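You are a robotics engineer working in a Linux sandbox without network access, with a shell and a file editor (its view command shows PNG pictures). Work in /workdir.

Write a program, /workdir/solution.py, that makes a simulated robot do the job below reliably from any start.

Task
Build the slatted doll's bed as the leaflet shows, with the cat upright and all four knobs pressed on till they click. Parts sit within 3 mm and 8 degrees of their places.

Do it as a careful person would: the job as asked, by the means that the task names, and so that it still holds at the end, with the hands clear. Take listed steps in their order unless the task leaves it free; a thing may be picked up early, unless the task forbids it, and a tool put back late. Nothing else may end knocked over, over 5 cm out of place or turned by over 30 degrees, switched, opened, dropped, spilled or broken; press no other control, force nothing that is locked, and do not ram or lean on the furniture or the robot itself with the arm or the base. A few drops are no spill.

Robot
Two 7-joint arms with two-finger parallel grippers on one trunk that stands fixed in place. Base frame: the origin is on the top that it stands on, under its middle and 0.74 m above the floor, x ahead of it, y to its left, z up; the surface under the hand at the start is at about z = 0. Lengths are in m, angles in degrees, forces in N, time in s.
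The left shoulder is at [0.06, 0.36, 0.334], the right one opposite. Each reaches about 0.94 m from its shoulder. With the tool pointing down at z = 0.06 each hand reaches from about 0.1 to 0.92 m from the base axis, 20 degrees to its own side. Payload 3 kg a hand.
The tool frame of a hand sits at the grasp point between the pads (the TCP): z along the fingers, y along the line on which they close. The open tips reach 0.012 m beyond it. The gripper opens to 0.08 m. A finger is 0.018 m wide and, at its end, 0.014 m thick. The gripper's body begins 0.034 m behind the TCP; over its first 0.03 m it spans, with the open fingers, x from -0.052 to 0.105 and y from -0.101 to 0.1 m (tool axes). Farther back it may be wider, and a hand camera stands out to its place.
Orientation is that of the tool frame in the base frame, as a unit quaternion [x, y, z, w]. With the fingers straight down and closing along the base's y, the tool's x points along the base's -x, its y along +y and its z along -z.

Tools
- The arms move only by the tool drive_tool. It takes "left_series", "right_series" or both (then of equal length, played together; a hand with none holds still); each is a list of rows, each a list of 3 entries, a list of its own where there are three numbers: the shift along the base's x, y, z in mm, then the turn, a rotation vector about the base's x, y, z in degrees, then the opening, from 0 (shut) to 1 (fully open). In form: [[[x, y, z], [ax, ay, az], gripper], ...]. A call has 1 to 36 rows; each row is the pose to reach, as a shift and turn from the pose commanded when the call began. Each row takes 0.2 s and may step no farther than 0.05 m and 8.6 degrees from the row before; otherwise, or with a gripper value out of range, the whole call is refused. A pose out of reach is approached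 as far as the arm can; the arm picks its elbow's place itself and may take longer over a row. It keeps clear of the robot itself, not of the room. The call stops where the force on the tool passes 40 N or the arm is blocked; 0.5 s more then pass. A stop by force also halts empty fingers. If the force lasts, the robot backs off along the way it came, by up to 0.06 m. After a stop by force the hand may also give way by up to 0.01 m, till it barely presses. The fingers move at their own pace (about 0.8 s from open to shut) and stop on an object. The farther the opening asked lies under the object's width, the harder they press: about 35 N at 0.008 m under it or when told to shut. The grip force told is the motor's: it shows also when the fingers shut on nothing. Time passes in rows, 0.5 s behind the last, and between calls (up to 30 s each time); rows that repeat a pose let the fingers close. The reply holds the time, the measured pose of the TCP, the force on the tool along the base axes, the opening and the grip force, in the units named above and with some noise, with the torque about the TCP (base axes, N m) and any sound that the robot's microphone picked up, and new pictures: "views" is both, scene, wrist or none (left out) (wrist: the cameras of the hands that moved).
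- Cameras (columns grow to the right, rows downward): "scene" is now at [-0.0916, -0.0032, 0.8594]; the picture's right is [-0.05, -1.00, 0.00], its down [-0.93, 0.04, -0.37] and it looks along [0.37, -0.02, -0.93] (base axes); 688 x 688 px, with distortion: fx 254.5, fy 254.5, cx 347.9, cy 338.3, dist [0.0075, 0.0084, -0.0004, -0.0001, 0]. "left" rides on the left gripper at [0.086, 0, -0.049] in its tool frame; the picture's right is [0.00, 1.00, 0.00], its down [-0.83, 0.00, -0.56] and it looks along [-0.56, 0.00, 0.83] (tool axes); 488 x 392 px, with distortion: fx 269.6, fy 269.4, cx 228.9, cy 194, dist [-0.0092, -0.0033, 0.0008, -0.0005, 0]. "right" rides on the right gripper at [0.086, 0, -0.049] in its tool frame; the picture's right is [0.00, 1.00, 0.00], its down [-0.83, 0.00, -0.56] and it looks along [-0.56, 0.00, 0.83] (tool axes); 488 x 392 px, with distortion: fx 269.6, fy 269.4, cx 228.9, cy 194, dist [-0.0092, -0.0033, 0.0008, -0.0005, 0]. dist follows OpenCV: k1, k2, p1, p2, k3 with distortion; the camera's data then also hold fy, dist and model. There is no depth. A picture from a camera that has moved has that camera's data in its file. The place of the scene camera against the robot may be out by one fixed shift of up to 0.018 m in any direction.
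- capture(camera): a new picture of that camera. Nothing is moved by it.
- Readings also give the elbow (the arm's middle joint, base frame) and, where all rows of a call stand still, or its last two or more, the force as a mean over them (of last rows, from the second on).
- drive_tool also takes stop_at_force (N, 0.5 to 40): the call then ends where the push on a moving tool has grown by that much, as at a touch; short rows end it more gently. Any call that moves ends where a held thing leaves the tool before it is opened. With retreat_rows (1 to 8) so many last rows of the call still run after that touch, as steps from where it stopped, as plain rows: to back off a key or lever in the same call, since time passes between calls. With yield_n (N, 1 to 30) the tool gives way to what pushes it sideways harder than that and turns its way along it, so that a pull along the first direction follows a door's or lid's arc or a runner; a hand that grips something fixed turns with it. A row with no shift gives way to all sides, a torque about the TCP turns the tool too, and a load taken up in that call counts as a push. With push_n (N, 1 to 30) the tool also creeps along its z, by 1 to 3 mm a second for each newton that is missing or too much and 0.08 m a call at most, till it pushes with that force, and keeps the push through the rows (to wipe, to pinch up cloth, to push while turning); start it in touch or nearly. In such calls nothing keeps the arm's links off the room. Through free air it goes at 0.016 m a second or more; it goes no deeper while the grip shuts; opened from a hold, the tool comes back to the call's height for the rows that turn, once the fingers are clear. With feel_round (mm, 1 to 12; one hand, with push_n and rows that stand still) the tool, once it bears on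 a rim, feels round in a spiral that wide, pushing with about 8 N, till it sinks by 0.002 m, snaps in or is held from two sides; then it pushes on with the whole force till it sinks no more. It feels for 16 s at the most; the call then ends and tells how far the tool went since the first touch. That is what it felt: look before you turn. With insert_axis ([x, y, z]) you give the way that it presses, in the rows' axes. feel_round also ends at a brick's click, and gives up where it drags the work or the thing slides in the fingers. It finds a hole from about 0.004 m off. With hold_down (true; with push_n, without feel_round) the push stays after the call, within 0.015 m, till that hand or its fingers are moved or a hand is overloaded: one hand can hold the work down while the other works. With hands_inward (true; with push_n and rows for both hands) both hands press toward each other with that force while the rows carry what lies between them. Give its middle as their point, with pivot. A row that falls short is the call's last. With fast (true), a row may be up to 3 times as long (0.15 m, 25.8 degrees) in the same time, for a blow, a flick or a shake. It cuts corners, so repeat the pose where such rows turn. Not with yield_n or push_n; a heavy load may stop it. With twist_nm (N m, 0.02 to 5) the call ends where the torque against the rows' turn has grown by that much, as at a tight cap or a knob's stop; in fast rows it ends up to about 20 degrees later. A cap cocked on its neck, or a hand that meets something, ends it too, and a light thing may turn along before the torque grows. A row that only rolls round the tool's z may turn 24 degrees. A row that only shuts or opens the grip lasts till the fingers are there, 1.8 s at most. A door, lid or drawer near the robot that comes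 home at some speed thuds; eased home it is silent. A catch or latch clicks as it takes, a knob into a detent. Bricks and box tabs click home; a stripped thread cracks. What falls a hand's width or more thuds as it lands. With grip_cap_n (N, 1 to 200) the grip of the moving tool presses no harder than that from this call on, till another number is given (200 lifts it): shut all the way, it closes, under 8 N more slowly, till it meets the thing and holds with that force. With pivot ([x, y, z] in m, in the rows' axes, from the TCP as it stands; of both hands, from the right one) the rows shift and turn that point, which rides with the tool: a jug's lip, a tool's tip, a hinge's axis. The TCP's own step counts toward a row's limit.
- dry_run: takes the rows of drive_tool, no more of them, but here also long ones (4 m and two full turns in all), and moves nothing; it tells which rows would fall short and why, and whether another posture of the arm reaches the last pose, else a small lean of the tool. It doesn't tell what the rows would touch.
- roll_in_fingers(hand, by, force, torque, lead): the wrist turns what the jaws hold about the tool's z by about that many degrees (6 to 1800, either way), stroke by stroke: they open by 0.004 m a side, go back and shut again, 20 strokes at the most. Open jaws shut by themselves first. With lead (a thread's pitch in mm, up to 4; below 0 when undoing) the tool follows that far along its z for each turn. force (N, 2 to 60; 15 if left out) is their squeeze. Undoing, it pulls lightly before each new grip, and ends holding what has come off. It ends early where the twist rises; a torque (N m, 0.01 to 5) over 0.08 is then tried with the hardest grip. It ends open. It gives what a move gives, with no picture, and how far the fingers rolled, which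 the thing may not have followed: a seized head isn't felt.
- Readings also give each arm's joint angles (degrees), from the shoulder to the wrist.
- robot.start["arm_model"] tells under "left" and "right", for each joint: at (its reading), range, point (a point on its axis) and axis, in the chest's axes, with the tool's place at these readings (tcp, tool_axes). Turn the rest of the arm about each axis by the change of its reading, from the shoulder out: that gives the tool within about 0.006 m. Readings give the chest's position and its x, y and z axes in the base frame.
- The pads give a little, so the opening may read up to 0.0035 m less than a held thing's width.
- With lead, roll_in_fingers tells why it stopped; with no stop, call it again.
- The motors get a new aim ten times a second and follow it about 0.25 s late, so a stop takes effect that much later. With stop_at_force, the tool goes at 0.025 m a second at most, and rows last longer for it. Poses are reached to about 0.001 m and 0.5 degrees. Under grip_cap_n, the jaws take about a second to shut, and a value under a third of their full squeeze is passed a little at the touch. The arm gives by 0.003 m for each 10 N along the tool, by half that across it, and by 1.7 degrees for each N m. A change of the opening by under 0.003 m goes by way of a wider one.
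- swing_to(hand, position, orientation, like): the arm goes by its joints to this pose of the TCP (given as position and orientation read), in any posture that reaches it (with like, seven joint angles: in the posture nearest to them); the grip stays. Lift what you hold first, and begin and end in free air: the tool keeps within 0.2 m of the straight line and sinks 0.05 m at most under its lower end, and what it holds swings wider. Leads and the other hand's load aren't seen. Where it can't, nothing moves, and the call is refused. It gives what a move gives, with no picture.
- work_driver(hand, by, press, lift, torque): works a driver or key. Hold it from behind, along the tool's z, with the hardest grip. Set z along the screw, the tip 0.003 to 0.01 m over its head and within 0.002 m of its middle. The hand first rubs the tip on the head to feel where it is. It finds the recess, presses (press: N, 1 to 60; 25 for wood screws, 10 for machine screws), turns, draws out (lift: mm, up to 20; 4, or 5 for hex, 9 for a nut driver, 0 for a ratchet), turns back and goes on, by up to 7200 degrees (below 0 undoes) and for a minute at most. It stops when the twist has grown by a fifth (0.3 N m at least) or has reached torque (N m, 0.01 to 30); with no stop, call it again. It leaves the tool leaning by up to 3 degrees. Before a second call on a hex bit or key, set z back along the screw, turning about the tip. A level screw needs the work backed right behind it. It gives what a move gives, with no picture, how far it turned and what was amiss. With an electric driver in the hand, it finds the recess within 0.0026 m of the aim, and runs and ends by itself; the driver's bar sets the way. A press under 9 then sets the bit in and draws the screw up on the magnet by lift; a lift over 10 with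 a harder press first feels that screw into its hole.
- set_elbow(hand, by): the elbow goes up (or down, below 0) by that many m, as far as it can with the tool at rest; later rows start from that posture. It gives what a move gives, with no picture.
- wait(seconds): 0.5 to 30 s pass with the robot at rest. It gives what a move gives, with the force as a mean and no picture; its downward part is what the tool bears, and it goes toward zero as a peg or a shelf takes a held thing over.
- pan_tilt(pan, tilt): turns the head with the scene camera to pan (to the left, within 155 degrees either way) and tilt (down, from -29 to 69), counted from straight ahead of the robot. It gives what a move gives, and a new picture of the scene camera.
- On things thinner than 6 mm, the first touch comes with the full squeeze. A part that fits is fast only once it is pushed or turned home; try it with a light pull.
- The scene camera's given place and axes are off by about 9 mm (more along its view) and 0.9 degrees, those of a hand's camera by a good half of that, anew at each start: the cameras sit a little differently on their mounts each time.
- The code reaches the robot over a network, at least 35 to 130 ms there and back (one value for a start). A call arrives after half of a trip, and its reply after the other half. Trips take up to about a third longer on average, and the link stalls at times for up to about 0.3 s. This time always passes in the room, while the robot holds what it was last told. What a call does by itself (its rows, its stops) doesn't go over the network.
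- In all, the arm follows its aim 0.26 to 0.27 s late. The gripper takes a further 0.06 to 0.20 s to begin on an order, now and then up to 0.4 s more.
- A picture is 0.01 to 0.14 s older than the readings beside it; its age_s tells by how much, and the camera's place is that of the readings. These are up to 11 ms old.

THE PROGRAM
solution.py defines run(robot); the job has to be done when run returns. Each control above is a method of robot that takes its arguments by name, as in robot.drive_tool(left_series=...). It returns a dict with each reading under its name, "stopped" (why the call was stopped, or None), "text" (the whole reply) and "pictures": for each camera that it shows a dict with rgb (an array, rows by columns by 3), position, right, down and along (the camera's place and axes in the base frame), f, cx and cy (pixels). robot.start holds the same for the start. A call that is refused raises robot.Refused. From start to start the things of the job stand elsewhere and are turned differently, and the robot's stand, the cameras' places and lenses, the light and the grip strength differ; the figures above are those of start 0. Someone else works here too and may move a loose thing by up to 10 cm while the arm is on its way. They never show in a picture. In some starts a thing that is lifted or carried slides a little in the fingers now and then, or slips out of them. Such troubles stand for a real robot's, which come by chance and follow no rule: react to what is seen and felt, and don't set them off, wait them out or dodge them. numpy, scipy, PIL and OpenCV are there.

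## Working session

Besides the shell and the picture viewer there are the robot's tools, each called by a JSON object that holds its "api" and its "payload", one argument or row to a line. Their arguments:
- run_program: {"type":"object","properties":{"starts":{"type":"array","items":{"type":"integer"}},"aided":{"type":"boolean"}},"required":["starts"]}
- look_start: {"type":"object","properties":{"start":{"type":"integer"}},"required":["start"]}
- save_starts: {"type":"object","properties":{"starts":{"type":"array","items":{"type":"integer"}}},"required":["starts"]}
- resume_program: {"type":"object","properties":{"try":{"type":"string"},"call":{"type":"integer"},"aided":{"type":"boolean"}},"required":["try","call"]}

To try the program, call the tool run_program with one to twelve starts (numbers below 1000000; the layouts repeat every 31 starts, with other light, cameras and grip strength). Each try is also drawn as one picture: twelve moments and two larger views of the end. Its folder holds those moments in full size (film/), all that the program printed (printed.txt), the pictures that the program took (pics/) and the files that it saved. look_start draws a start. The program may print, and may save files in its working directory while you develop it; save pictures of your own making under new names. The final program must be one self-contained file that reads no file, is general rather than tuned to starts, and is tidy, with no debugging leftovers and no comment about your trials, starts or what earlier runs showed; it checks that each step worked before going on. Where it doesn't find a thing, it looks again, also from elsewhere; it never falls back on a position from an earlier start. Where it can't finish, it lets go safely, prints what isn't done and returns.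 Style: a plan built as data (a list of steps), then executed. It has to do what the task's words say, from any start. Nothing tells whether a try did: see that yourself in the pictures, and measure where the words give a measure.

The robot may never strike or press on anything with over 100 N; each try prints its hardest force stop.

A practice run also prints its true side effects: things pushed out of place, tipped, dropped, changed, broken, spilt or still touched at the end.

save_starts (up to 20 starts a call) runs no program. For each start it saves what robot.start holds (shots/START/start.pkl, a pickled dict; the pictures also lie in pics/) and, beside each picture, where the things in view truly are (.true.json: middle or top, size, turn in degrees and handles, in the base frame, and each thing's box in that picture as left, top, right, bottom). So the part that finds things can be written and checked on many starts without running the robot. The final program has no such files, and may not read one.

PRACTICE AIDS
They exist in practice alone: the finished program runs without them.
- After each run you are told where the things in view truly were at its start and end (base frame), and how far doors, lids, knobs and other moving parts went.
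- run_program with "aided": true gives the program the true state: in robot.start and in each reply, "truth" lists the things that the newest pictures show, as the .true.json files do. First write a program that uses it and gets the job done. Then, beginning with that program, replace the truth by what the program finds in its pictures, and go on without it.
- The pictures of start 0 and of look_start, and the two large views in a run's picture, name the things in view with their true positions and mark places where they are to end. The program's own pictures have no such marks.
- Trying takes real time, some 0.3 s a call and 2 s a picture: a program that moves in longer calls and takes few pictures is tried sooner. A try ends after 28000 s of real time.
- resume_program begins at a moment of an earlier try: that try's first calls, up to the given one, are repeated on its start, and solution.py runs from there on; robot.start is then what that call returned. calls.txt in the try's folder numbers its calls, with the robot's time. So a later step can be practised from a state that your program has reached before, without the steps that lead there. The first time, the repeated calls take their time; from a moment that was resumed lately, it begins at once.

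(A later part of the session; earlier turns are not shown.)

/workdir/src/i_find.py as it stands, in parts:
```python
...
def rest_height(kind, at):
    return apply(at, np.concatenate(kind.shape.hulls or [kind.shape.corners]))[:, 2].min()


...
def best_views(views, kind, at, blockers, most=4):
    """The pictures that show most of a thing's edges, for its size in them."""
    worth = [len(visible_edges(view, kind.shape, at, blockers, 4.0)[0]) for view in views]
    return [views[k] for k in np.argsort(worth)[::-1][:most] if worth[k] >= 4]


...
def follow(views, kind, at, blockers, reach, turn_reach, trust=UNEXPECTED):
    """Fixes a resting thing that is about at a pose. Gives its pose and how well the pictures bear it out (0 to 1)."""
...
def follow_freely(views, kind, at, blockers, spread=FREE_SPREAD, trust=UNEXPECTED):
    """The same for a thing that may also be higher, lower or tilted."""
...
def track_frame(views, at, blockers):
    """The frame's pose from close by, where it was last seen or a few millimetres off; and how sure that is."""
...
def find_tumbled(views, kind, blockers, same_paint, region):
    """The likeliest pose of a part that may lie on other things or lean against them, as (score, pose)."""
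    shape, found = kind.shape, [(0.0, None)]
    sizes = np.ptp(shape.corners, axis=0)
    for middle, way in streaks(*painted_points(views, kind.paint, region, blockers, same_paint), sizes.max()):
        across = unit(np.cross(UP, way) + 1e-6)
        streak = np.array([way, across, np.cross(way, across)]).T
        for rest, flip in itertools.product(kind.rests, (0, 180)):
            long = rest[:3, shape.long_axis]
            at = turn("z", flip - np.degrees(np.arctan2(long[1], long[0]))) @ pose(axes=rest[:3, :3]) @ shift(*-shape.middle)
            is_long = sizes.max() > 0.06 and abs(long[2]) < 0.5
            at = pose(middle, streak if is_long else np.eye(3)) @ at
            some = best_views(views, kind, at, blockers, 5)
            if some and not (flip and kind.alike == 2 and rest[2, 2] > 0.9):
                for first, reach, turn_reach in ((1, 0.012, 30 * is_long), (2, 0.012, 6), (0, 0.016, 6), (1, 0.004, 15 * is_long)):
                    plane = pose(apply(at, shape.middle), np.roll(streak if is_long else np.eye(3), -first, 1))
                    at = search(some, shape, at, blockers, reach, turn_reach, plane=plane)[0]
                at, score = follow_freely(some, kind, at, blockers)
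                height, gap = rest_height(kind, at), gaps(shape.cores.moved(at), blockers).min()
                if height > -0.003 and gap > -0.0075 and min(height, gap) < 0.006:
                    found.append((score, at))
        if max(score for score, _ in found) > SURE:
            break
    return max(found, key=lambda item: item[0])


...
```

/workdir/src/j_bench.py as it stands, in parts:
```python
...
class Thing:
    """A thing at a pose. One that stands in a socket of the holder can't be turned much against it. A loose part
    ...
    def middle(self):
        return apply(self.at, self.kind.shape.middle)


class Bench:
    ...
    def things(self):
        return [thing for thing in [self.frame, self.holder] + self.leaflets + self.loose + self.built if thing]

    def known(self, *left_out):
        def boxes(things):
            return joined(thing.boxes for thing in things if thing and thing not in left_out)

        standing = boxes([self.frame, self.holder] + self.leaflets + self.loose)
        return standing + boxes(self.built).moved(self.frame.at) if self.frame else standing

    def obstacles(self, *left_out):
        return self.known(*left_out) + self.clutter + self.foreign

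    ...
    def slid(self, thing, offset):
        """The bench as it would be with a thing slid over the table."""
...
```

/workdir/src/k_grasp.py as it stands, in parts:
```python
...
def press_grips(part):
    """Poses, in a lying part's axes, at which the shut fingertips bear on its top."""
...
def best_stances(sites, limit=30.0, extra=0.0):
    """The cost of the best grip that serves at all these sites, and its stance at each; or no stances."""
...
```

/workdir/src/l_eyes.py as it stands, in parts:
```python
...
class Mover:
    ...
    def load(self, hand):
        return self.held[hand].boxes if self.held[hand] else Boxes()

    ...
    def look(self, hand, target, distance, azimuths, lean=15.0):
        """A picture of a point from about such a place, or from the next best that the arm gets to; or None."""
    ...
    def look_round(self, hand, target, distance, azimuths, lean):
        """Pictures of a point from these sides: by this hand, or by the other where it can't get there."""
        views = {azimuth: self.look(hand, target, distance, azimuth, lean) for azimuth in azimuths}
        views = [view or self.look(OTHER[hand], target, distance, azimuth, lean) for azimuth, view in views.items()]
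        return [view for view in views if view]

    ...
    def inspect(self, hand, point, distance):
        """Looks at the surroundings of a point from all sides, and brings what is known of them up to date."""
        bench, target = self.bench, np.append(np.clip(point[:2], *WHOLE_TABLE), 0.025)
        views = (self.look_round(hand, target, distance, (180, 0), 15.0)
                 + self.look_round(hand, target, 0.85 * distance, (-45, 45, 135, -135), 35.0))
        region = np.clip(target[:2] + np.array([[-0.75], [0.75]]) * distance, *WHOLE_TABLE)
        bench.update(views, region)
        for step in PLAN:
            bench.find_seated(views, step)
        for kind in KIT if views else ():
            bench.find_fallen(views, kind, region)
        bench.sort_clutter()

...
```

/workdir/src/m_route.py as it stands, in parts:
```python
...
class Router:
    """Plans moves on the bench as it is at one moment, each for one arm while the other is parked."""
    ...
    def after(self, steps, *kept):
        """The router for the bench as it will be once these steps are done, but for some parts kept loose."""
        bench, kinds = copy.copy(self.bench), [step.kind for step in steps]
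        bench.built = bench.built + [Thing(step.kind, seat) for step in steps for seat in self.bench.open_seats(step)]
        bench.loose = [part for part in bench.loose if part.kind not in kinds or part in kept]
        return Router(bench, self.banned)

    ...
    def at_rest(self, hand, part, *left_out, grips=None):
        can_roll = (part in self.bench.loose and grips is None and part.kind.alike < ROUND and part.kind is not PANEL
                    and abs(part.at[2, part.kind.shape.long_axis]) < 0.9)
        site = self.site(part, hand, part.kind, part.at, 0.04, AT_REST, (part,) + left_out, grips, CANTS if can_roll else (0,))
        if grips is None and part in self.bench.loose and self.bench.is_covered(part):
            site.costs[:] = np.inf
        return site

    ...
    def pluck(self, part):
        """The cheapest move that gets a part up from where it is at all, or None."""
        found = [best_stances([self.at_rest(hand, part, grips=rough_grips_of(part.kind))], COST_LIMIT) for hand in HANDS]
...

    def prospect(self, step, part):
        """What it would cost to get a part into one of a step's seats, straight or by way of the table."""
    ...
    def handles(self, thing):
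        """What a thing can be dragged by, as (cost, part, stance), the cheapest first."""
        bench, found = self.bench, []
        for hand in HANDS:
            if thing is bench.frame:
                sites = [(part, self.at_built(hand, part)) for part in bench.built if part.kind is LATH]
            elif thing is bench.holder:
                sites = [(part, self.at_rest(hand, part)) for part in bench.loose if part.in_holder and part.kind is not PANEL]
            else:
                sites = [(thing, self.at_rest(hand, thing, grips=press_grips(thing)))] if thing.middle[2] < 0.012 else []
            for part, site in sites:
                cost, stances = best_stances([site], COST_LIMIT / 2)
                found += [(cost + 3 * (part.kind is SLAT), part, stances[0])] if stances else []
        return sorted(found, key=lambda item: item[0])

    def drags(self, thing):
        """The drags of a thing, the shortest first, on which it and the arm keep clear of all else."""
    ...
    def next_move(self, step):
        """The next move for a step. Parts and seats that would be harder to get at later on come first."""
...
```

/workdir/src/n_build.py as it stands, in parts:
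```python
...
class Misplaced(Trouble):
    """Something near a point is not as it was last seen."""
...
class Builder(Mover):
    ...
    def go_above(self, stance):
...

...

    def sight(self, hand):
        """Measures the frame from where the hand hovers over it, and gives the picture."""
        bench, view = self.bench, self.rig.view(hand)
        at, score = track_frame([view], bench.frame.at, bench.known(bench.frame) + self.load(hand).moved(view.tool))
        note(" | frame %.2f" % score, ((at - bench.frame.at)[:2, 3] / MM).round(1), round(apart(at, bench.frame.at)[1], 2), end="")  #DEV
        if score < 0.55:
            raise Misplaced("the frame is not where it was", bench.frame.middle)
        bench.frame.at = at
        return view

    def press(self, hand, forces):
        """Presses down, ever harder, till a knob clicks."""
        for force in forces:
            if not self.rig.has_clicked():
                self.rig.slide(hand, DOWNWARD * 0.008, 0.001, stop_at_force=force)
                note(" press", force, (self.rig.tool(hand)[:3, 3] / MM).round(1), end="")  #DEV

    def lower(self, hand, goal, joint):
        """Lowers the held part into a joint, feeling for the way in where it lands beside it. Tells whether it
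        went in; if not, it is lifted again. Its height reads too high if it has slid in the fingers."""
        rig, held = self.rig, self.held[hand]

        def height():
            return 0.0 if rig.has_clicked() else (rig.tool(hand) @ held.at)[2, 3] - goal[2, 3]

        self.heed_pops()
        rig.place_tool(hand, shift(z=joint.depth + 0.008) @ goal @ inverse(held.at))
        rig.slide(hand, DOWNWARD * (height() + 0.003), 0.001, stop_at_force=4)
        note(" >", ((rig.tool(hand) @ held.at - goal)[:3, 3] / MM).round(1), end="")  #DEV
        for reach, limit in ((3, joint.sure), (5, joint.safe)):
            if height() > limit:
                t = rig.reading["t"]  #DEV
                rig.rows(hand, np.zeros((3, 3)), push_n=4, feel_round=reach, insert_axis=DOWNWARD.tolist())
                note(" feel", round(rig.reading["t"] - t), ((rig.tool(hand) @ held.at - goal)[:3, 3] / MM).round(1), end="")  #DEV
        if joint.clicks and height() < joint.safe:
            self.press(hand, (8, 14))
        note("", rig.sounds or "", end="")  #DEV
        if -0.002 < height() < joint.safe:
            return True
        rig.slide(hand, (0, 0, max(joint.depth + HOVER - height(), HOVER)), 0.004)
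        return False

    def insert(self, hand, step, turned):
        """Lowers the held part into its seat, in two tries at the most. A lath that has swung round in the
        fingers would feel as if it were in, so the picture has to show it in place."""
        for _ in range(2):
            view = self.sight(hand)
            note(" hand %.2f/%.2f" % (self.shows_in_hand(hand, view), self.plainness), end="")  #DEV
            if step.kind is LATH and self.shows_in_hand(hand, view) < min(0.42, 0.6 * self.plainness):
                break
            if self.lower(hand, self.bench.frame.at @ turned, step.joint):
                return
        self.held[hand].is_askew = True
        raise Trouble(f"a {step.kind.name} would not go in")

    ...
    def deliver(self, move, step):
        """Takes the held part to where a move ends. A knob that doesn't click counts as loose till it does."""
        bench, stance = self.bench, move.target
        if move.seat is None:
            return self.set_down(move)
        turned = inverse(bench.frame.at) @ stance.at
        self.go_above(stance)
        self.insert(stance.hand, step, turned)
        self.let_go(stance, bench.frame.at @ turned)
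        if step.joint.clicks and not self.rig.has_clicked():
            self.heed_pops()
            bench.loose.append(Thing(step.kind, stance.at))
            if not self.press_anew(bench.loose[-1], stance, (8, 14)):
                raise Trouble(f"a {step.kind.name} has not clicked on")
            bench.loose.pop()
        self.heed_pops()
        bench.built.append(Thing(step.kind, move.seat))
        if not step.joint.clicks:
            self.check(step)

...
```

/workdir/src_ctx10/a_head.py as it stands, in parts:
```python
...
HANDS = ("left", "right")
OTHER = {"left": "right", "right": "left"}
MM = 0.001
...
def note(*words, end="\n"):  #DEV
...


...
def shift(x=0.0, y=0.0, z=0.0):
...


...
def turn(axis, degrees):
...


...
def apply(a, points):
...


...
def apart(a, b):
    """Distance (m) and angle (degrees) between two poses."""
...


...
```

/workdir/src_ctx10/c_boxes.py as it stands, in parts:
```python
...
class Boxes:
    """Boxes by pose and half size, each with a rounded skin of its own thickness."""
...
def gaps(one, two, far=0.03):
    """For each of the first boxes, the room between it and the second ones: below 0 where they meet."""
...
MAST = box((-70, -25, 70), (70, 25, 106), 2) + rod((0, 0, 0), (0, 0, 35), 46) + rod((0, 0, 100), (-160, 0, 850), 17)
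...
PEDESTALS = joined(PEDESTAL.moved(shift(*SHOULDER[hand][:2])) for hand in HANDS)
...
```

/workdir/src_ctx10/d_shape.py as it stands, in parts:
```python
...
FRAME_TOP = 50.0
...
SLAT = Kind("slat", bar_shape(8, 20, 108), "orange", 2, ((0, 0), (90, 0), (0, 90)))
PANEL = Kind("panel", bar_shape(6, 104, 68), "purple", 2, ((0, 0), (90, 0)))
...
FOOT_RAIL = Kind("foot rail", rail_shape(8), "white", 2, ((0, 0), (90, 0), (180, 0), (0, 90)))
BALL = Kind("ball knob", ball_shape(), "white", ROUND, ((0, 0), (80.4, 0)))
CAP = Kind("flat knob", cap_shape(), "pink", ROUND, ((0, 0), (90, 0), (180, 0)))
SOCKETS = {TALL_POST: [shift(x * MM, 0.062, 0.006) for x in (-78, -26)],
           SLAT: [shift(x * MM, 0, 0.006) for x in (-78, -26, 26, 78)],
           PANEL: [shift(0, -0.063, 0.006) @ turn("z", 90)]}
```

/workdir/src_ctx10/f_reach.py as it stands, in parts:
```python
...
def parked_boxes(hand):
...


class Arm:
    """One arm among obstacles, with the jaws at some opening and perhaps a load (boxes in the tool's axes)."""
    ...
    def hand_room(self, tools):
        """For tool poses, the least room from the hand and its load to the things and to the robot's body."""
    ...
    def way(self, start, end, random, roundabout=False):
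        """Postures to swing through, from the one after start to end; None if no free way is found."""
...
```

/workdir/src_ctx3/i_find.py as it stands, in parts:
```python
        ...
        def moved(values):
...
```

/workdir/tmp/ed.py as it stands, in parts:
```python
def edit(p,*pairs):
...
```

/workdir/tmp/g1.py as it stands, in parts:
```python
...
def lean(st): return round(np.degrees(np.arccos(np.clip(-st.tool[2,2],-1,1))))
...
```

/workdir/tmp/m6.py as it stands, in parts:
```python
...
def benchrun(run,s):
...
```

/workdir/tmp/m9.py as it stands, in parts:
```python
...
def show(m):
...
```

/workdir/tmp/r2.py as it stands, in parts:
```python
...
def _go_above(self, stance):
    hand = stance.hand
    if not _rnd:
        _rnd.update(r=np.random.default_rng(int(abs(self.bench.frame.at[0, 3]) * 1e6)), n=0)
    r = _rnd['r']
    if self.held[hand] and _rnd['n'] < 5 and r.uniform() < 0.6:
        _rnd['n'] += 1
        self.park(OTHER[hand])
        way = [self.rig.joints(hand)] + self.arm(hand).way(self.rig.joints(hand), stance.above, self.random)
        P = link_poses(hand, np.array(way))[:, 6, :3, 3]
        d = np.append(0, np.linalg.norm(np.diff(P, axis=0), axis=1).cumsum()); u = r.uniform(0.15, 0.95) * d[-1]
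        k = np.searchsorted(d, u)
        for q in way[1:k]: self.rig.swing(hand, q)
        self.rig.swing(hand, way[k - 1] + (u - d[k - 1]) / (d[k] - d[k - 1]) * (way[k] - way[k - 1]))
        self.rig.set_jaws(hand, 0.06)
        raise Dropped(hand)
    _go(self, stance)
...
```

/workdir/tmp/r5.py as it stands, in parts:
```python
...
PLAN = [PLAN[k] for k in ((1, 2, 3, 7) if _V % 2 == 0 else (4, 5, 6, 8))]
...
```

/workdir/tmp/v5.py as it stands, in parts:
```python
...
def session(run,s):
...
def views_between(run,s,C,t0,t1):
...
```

View /workdir/tmp/o.png

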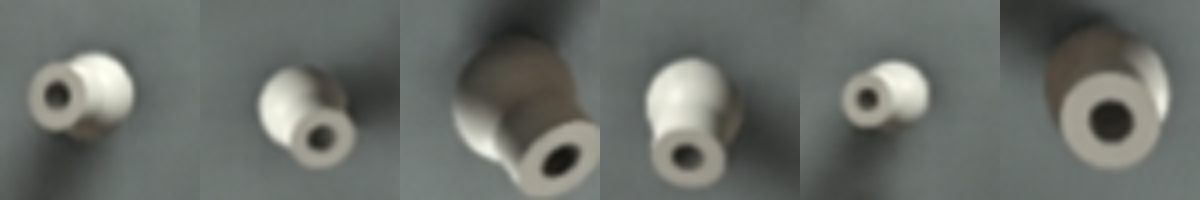

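```bash
cd /workdir/tmp; cat > v6.py <<'EOF'
from v5 import *
d,C=session(36,205)
for (t0,t1),p in (((783,812),(0.16,-0.068)),((1568,1587),(0.486,-0.124))):
    V=views_between(36,205,C,t0,t1); out=[]
    for tilt in (0,80.4,110,135,160,180):
        for yaw in range(0,360,45) if 0<tilt<180 else (0,):
            rest=turn('y',tilt); at=shift(*p,0.013)@turn('z',yaw)@rest@shift(z=-0.021)
            at=shift(z=-rest_height(BALL,at))@at
            at,s=follow(V,BALL,at,Boxes(),0.008,25)
            at2,s2=follow_freely(best_views(V,BALL,at,Boxes(),6),BALL,at,Boxes(),(0.002,0.002,0.002,0.2,0.2,0.2))
            out.append((round(s,2),round(s2,2),tilt,yaw,apply(at2,(0,0,.021)),at2[:3,2]))
    for o in sorted(out,key=lambda o:-o[1])[:4]: print(o)
    print([o for o in out if o[2]==180])
EOF
python v6.py
```

```text
(0.33, 0.71, 160, 135, array([ 0.1628, -0.0671,  0.0121]), array([-0.325 , -0.0165, -0.9456]))
(0.59, 0.7, 160, 180, array([ 0.1628, -0.0671,  0.0121]), array([-0.3254, -0.0218, -0.9453]))
(0.42, 0.7, 160, 225, array([ 0.1629, -0.0672,  0.0121]), array([-0.3233, -0.0287, -0.9459]))
(0.35, 0.52, 0, 0, array([ 0.163 , -0.0681,  0.0173]), array([-0.0191, -0.0401,  0.999 ]))
[(0.37, 0.45, 180, 0, array([ 0.1628, -0.0672,  0.0122]), array([-0.0445,  0.1227, -0.9914]))]
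(0.6, 0.67, 160, 0, array([ 0.4895, -0.1261,  0.0122]), array([ 0.3285,  0.0535, -0.943 ]))
(0.44, 0.45, 135, 45, array([ 0.4896, -0.1261,  0.0122]), array([ 0.6388,  0.1739, -0.7494]))
(0.43, 0.44, 135, 0, array([ 0.4896, -0.1261,  0.0122]), array([ 0.6407,  0.1812, -0.7461]))
(0.34, 0.44, 160, 315, array([ 0.4897, -0.1261,  0.0123]), array([ 0.2671, -0.212 , -0.9401]))
[(0.33, 0.39, 180, 0, array([ 0.4896, -0.1261,  0.0123]), array([-0.0274, -0.0045, -0.9996]))]
```

```bash
cd /workdir && python - <<'EOF'
import sys; sys.path.insert(0,'tmp'); from ed import edit
edit('d_shape.py',('ROUND, ((0, 0), (80.4, 0)))','ROUND, [(tilt, 0) for tilt in (0, 80.4, 161, 135, 108, 180)])'))
edit('i_find.py',('''                if height > -0.003 and gap > -0.0075 and min(height, gap) < 0.006:
''','''                deepest = 0.0135 if at[2, 2] > 0.95 and kind in SOCKETS else 0.0075
                if height > -0.003 and gap > -deepest and min(height, gap) < 0.006:
'''))
edit('l_eyes.py',('''        views = (self.look_round(hand, target, distance, (180, 0), 15.0)
                 + self.look_round(hand, target, 0.85 * distance, (-45, 45, 135, -135), 35.0))
''','''        aside, nearer = self.random.uniform(-25, 25), self.random.uniform(0.7, 0.9)
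        views = (self.look_round(hand, target, distance, (180, 0), 15.0)
                 + self.look_round(hand, target, nearer * distance, np.add(aside, (-45, 45, 135, -135)), 35.0))
'''))
edit('n_build.py',
(('    def sight(self, hand):','    def press(self, hand, forces):'),'''    def measure_frame(self, hand, view):
        """Fixes the frame's pose from a picture, and tells whether that shows it about where it was."""
        bench = self.bench
        at, score = track_frame([view], bench.frame.at, bench.known(bench.frame) + self.load(hand).moved(view.tool))
        note(" | frame %.2f" % score, ((at - bench.frame.at)[:2, 3] / MM).round(1), round(apart(at, bench.frame.at)[1], 2), end="")  #DEV
        bench.frame.at = at if score > 0.55 else bench.frame.at
        return score > 0.55

    def sight(self, stance):
        """Measures the frame from where the hand hovers over it, or else from the side. Gives the first picture."""
        hand, view = stance.hand, self.rig.view(stance.hand)
        if not self.measure_frame(hand, view):
            seat = apply(stance.at, (0, 0, 0)) * [1, 1, 0] + [0, 0, FRAME_TOP * MM]
            other = self.look(hand, (seat + self.bench.frame.middle) / 2, 0.22, (0, 90, 180, 270), 25.0)
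            if not (other and self.measure_frame(hand, other)):
                raise Misplaced("the frame is not where it was", self.bench.frame.middle)
            if np.linalg.norm(apply(self.bench.frame.at, self.planned @ np.append(seat, 1))[:2] - seat[:2]) > 0.01:
                pass
            self.go_above(stance)
        return view

'''))
EOF
grep -n "sight(" src/*.py
```

```text
src/n_build.py:106:            self.sight(hand)
src/n_build.py:205:    def sight(self, stance):
src/n_build.py:254:            view = self.sight(hand)
```

```bash
cd /workdir && python - <<'EOF'
import sys; sys.path.insert(0,'tmp'); from ed import edit
edit('n_build.py',
(('    def sight(self, stance):','    def press(self, hand, forces):'),'''    def sight(self, stance):
        """Measures the frame from where the hand hovers over it, or else from farther off. Gives the first picture."""
        hand, frame, view = stance.hand, self.bench.frame, self.rig.view(stance.hand)
        if not self.measure_frame(hand, view):
            other = self.look(hand, apply(frame.at, (0, 0, FRAME_TOP * MM)), 0.22, (0, 90, 180, 270), 20.0)
            if not (other and self.measure_frame(hand, other)):
                raise Misplaced("the frame is not where it was", frame.middle)
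            self.go_above(stance)
        return view

'''),
('            self.sight(hand)\n','            self.sight(stance)\n'),
('''    def insert(self, hand, step, turned):''','''    def insert(self, stance, step, turned):'''),
('''        for _ in range(2):
            view = self.sight(hand)
''','''        hand = stance.hand
        for _ in range(2):
            view = self.sight(stance)
'''),
('self.insert(stance.hand, step, turned)','self.insert(stance, step, turned)'),
('DOWNWARD * (height() + 0.003), 0.001, stop_at_force=4)','DOWNWARD * (height() + 0.006), 0.001, stop_at_force=4)'),
('if -0.002 < height() < joint.safe:','if -0.005 < height() < joint.safe:'))
edit('m_route.py',
('''                sites = [(part, self.at_rest(hand, part)) for part in bench.loose if part.in_holder and part.kind is not PANEL]
            else:
                sites = [(thing, self.at_rest(hand, thing, grips=press_grips(thing)))] if thing.middle[2] < 0.012 else []
''','''                sites = [(part, self.at_rest(hand, part)) for part in bench.loose if part.in_holder and part.kind is not PANEL]
            else:
                is_low = apply(thing.at, thing.kind.shape.corners)[:, 2].max() < 0.04 and thing.kind is not BALL
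                sites = [(thing, self.at_rest(hand, thing, grips=press_grips(thing)))] * is_low
'''))
EOF
cat > tmp/m11.py <<'EOF'
from m9 import *
B=benchrun(36,124); R=Router(B,{h:[] for h in HANDS}).after(PLAN[:2]); B=R.bench; step=PLAN[2]
B.loose=[p for p in B.loose if p.kind is not SLAT]; B.built=B.built+[Thing(SLAT,s) for s in step.seats[1:]]
rest=SLAT.rests[2]; c=shift(*-apply(rest,SLAT.shape.middle)[:2])@rest
p=Thing(SLAT,shift(.37,.222)@turn('z',93)@c); B.loose.append(p); R=Router(B,R.banned)
print([ (t.kind.name,round(gaps(p.boxes,t.boxes,.2).min(),4)) for t in [B.frame,B.holder]+B.loose[:-1] if gaps(p.boxes,t.boxes,.2).min()<.1])
print('pluck',show(R.pluck(p)),'handles',[(h[0],h[2].hand,lean(h[2])) for h in R.handles(p)])
print([(d.offset,d.cost) for d in R.drags(p)])
t=time.time(); print(show(R.next_move(step)),time.time()-t)
EOF
cd tmp; python m11.py
```

```text
[('frame', np.float64(0.0176)), ('holder', np.float64(0.0055)), ('panel', np.float64(0.0554))]
pluck None handles [(10.960956864476032, 'right', 30), (11.942997807551922, 'left', 30)]
[]
None 82.97988247871399
```

```bash
cd /workdir/tmp; cat > m12.py <<'EOF'
exec(open('m11.py').read().split("print('pluck'")[0])
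print(p.at)
bench=B; thing=p; riders=[p]
others, load = bench.obstacles(*riders), bench.known(*(o for o in bench.things() if o not in riders))
print(len(load)); around=others+MAST+PEDESTALS; print(gaps(load,around))
for ang in (0,20,180,340):
  offset=apply(turn('z',ang),(.05,0,0)); way=np.array([shift(*offset*s) for s in np.linspace(0,1,7)])
  print(ang,gaps(load.moved(way),around))
  for cost,h,st in R.handles(p):
    arm=Arm(st.hand,others,parked_boxes(OTHER[st.hand]),st.opening); print('  ',st.hand,arm.hand_room(way@st.tool)[0])
print([(d.offset,round(d.cost)) for d in R.drags(B.frame)][:12])
for off in ((0,-.06,0),(0,-.1,0),(0,-.15,0)):
    b=B.slid(B.frame,np.array(off)); r=Router(b,R.banned); q=b.loose[-1]; print(off,r.prospect(step,q),show(r.pluck(q)),[best_stances([r.at_rest(h,q)],40)[0] for h in HANDS])
EOF
python m12.py
```

```text
[('frame', np.float64(0.0176)), ('holder', np.float64(0.0055)), ('panel', np.float64(0.0554))]
[[-0.052 -0.     0.999  0.316]
 [ 0.999 -0.     0.052  0.219]
 [ 0.     1.     0.     0.01 ]
 [ 0.     0.     0.     1.   ]]
1
[0.006]
0 [0.006 0.006 0.007 0.008 0.008 0.009 0.01 ]
   right [ 0.003  0.002 -0.001 -0.003 -0.002 -0.002  0.003]
   left [ 0.003  0.002 -0.001 -0.003 -0.002 -0.002  0.003]
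20 [ 0.006  0.003  0.001 -0.001 -0.003 -0.005 -0.008]
   right [0.003 0.003 0.003 0.002 0.002 0.002 0.002]
   left [0.003 0.003 0.003 0.002 0.002 0.002 0.002]
180 [0.006 0.005 0.004 0.003 0.003 0.002 0.002]
   right [ 0.003  0.001 -0.007 -0.008 -0.009 -0.01  -0.018]
   left [ 0.003  0.001 -0.007 -0.008 -0.009 -0.01  -0.018]
340 [0.006 0.009 0.013 0.011 0.008 0.005 0.002]
   right [ 0.003 -0.001 -0.006 -0.011 -0.014 -0.011 -0.013]
   left [ 0.003 -0.001 -0.006 -0.011 -0.014 -0.011 -0.013]
[(array([0.03, 0.  , 0.  ]), 3), (array([0.028, 0.01 , 0.   ]), 3), (array([-0.028,  0.01 ,  0.   ]), 3), (array([-0.03,  0.  ,  0.  ]), 3), (array([-0.028, -0.01 ,  0.   ]), 3), (array([-0.023, -0.019,  0.   ]), 3), (array([-0.015, -0.026,  0.   ]), 2), (array([-0.005, -0.03 ,  0.   ]), 2), (array([ 0.023, -0.019,  0.   ]), 3), (array([ 0.028, -0.01 ,  0.   ]), 3), (array([-0.06,  0.  ,  0.  ]), 3), (array([-0.056, -0.021,  0.   ]), 3)]
(0, -0.06, 0) inf None [inf, inf]
(0, -0.1, 0) inf None [inf, inf]
(0, -0.15, 0) inf None [inf, inf]
```

```bash
cd /workdir; ls; wc -l src/*; cat build.sh; cat tmp/r5.py; cat tmp/r1.py; ls runs | tail -20
```

```text
__pycache__
build.sh
old
pics
runs
shots
solution.py
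src
src_ctx10
src_ctx3
src_ctx9
start0
tmp
    95 src/a_head.py
    73 src/b_kin.py
   138 src/c_boxes.py
   198 src/d_shape.py
   207 src/e_view.py
   137 src/f_reach.py
   136 src/g_rig.py
    52 src/h_calibrate.py
   277 src/i_find.py
   209 src/j_bench.py
   187 src/k_grasp.py
   154 src/l_eyes.py
    55 src/m_meet.py
   290 src/m_route.py
   440 src/n_build.py
    40 src/z_plan.py
  2688 total
#!/bin/bash
# usage: build.sh exp FILE | dev [FILE] | final
cd /workdir
case $1 in
 exp) cat src/[a-y]_*.py $2 tmp/dev_log.py > solution.py;;
 dev) cat src/[a-z]_*.py $2 tmp/dev_log.py > solution.py;;
 final) cat src/[a-z]_*.py | grep -v '#DEV$' > solution.py;;
esac
python -m py_compile solution.py && wc -l solution.py


np.set_printoptions(suppress=True, linewidth=200)
def dump(b):
    import pickle
    B = b.bench
    pickle.dump(dict(frame=B.frame.at, holder=B.holder and B.holder.at, leaflets=[l.at for l in B.leaflets], loose=[(p.kind.name, p.at) for p in B.loose], clutter=((B.clutter+B.foreign).where, (B.clutter+B.foreign).half), cams={h: (c.mount_error, c.tints) for h, c in b.rig.cameras.items()}), open('stock.pkl', 'wb'))

import os
_S = int(os.getcwd().split('start')[-1].split('/')[0])
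_V = (_S // 31) % 4
PLAN = [PLAN[k] for k in ((1, 2, 3, 7) if _V % 2 == 0 else (4, 5, 6, 8))]
_go = Builder.go_above
_rnd = dict(r=np.random.default_rng(_S), done=set(), seen={})
def _go_above(self, stance):
    hand, r = stance.hand, _rnd['r']
    held = self.held[hand]
    if held and held.kind not in _rnd['done']:
        n = _rnd['seen'][held.kind] = _rnd['seen'].get(held.kind, 0) + 1
        if n >= KIT[held.kind] or r.uniform() < 0.4:
            _rnd['done'].add(held.kind)
            self.park(OTHER[hand])
            if _V < 2 or held.kind in (TALL_POST, SHORT_POST):
                way = [self.rig.joints(hand)] + self.arm(hand).way(self.rig.joints(hand), stance.above, self.random)
                P = link_poses(hand, np.array(way))[:, 6, :3, 3]
                d = np.append(0, np.linalg.norm(np.diff(P, axis=0), axis=1).cumsum()); u = r.uniform(0.05, 0.8) * d[-1]
                k = np.searchsorted(d, u)
                for q in way[1:k]: self.rig.swing(hand, q)
                self.rig.swing(hand, way[k - 1] + (u - d[k - 1]) / (d[k] - d[k - 1]) * (way[k] - way[k - 1]))
            else:
                spot = self.router().resting_places(Thing(LATH, np.eye(4)), 3)[0].middle
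                arm = self.arm(hand)
                for _ in range(600):
                    tool = shift(spot[0], spot[1], r.uniform(0.09, 0.2)) @ turn('z', r.uniform(0, 360)) @ turn('x', r.uniform(60, 110)) @ turn('z', r.uniform(0, 360)) @ DOWN
                    q = arm.posture(tool, limit=10.0)[0]
                    if q is not None and arm.room(q) > 0:
                        self.travel(hand, q); break
            self.rig.set_jaws(hand, 0.06)
            note(" LETGO", end="")
            raise Dropped(hand)
    _go(self, stance)
Builder.go_above = _go_above


np.set_printoptions(suppress=True, linewidth=200)
def dump(b):
    import pickle
    B = b.bench
    pickle.dump(dict(frame=B.frame.at, holder=B.holder and B.holder.at, leaflets=[l.at for l in B.leaflets], loose=[(p.kind.name, p.at) for p in B.loose], clutter=((B.clutter+B.foreign).where, (B.clutter+B.foreign).half), cams={h: (c.mount_error, c.tints) for h, c in b.rig.cameras.items()}), open('stock.pkl', 'wb'))
034_start9305
034_start9307
034_start9308
034_start9310
034_start9311
034_start9312
034_start9317
034_start9318
034_start9326
034_start9327
034_start9330
035_start0
036_start124
036_start137
036_start156
036_start170
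036_start189
036_start205
036_start221
036_start223
```

```bash
cd /workdir; cat src/a_head.py src/z_plan.py
```

```text
"""Builds the slatted doll's bed with two arms, guided by the hand cameras and the force readings."""
import contextlib
import copy
import functools
import itertools
import re

import cv2
import numpy as np
from scipy import ndimage
from scipy.optimize import least_squares
from scipy.spatial.transform import Rotation

HANDS = ("left", "right")
OTHER = {"left": "right", "right": "left"}
MM = 0.001
VERBOSE = 0  #DEV
def note(*words, end="\n"):  #DEV
    with open("log.txt", "a") as f: print(*words, end=end, file=f)  #DEV


class Trouble(Exception):
    """A step did not go as planned."""


# ---------------------------------------------------------------- poses (4 x 4 matrices)

def pose(position=(0, 0, 0), axes=np.eye(3)):
    out = np.eye(4)
    out[:3, :3], out[:3, 3] = axes, position
    return out


def shift(x=0.0, y=0.0, z=0.0):
    return pose((x, y, z))


def axes_about(axis, radians):
    """Rotation matrices about axis 0, 1 or 2, for one angle or an array of them."""
    radians = np.asarray(radians, float)
    i, j = (axis + 1) % 3, (axis + 2) % 3
    out = np.zeros(radians.shape + (3, 3))
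    out[..., axis, axis] = 1
    out[..., i, i] = out[..., j, j] = np.cos(radians)
    out[..., j, i] = np.sin(radians)
    out[..., i, j] = -out[..., j, i]
    return out


def turn(axis, degrees):
    return pose(axes=axes_about("xyz".index(axis), np.radians(degrees)))


def twist(values):
    """The pose for a shift (m) and a rotation vector (radians)."""
    return pose(values[:3], cv2.Rodrigues(np.array(values[3:6], float))[0])


def inverse(a):
    return pose(-a[:3, :3].T @ a[:3, 3], a[:3, :3].T)


def apply(a, points):
    return np.asarray(points, float) @ a[:3, :3].T + a[:3, 3]


def unit(vectors):
    vectors = np.asarray(vectors, float)
    return vectors / np.maximum(np.linalg.norm(vectors, axis=-1, keepdims=True), 1e-12)


def difference(a, b):
    """The shift (m) and the rotation vector (degrees), in base axes, that take pose a to pose b."""
    return b[:3, 3] - a[:3, 3], Rotation.from_matrix(b[:3, :3] @ a[:3, :3].T).as_rotvec(degrees=True)


def apart(a, b):
    """Distance (m) and angle (degrees) between two poses."""
    return tuple(float(np.linalg.norm(v)) for v in difference(a, b))


def between(a, b, share):
    step, spin = difference(a, b)
    return pose(a[:3, 3] + share * step, Rotation.from_rotvec(share * spin, degrees=True).as_matrix() @ a[:3, :3])


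def yaw_of(a):
    return float(np.degrees(np.arctan2(a[1, 0], a[0, 0])))


def wrap(degrees, period=360.0):
    return (degrees + period / 2) % period - period / 2


DOWN = turn("y", 180)


# ---------------------------------------------------------------- the plan

class Step:
    """A step of the leaflet: parts of one kind, their seats in the frame's axes (given in mm), and how they go in."""

    def __init__(self, name, kind, xs, ys, z, joint):
        self.name, self.kind, self.joint = name, kind, joint
        self.seats = [shift(x * MM, y * MM, z * MM) for x in xs for y in ys]


HEAD, FOOT, MIDDLE, SIDES = [-POST_X], [POST_X], [0], [-POST_Y, POST_Y]
PLAN = [
    Step("lay the laths in the frame", LATH, LATH_XS, MIDDLE, 44, Joint(6, 12, 0.7)),
    Step("stand the tall posts at the head", TALL_POST, HEAD, SIDES, 35, Joint(15, 11, 6)),
    Step("stand the slats between them", SLAT, HEAD, SLAT_YS, 34, Joint(16, 11, 6)),
    Step("put the head rail on", HEAD_RAIL, HEAD, MIDDLE, 135, Joint(26, 14, 1)),
    Step("stand the short posts at the foot", SHORT_POST, FOOT, SIDES, 35, Joint(15, 11, 6)),
    Step("stand the cat panel between them", PANEL, FOOT, MIDDLE, 34, Joint(16, 11, 3)),
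    Step("put the foot rail on", FOOT_RAIL, FOOT, MIDDLE, 95, Joint(26, 14, 1)),
    Step("press the ball knobs on at the head", BALL, HEAD, SIDES, 151.2, Joint(10, 7.5, 6.5, clicks=True)),
    Step("press the flat knobs on at the foot", CAP, FOOT, SIDES, 111.2, Joint(10, 7.5, 6.5, clicks=True)),
]


def run(robot):
    builder = Builder(robot)
    try:
        builder.survey()
        dump(builder)  #DEV
        for number in range(len(PLAN)):
            builder.carry_out(PLAN[number:])
    except Trouble as trouble:
        print(f"Stopped: {trouble}.")
    finally:
        builder.stand_clear()
    left = [step.name for step in PLAN if builder.bench.open_seats(step)]
    left += ["press a knob on again"] * bool(builder.to_press)
    print("Not done: " + "; ".join(left) + "." if left else "The bed is built.")
```

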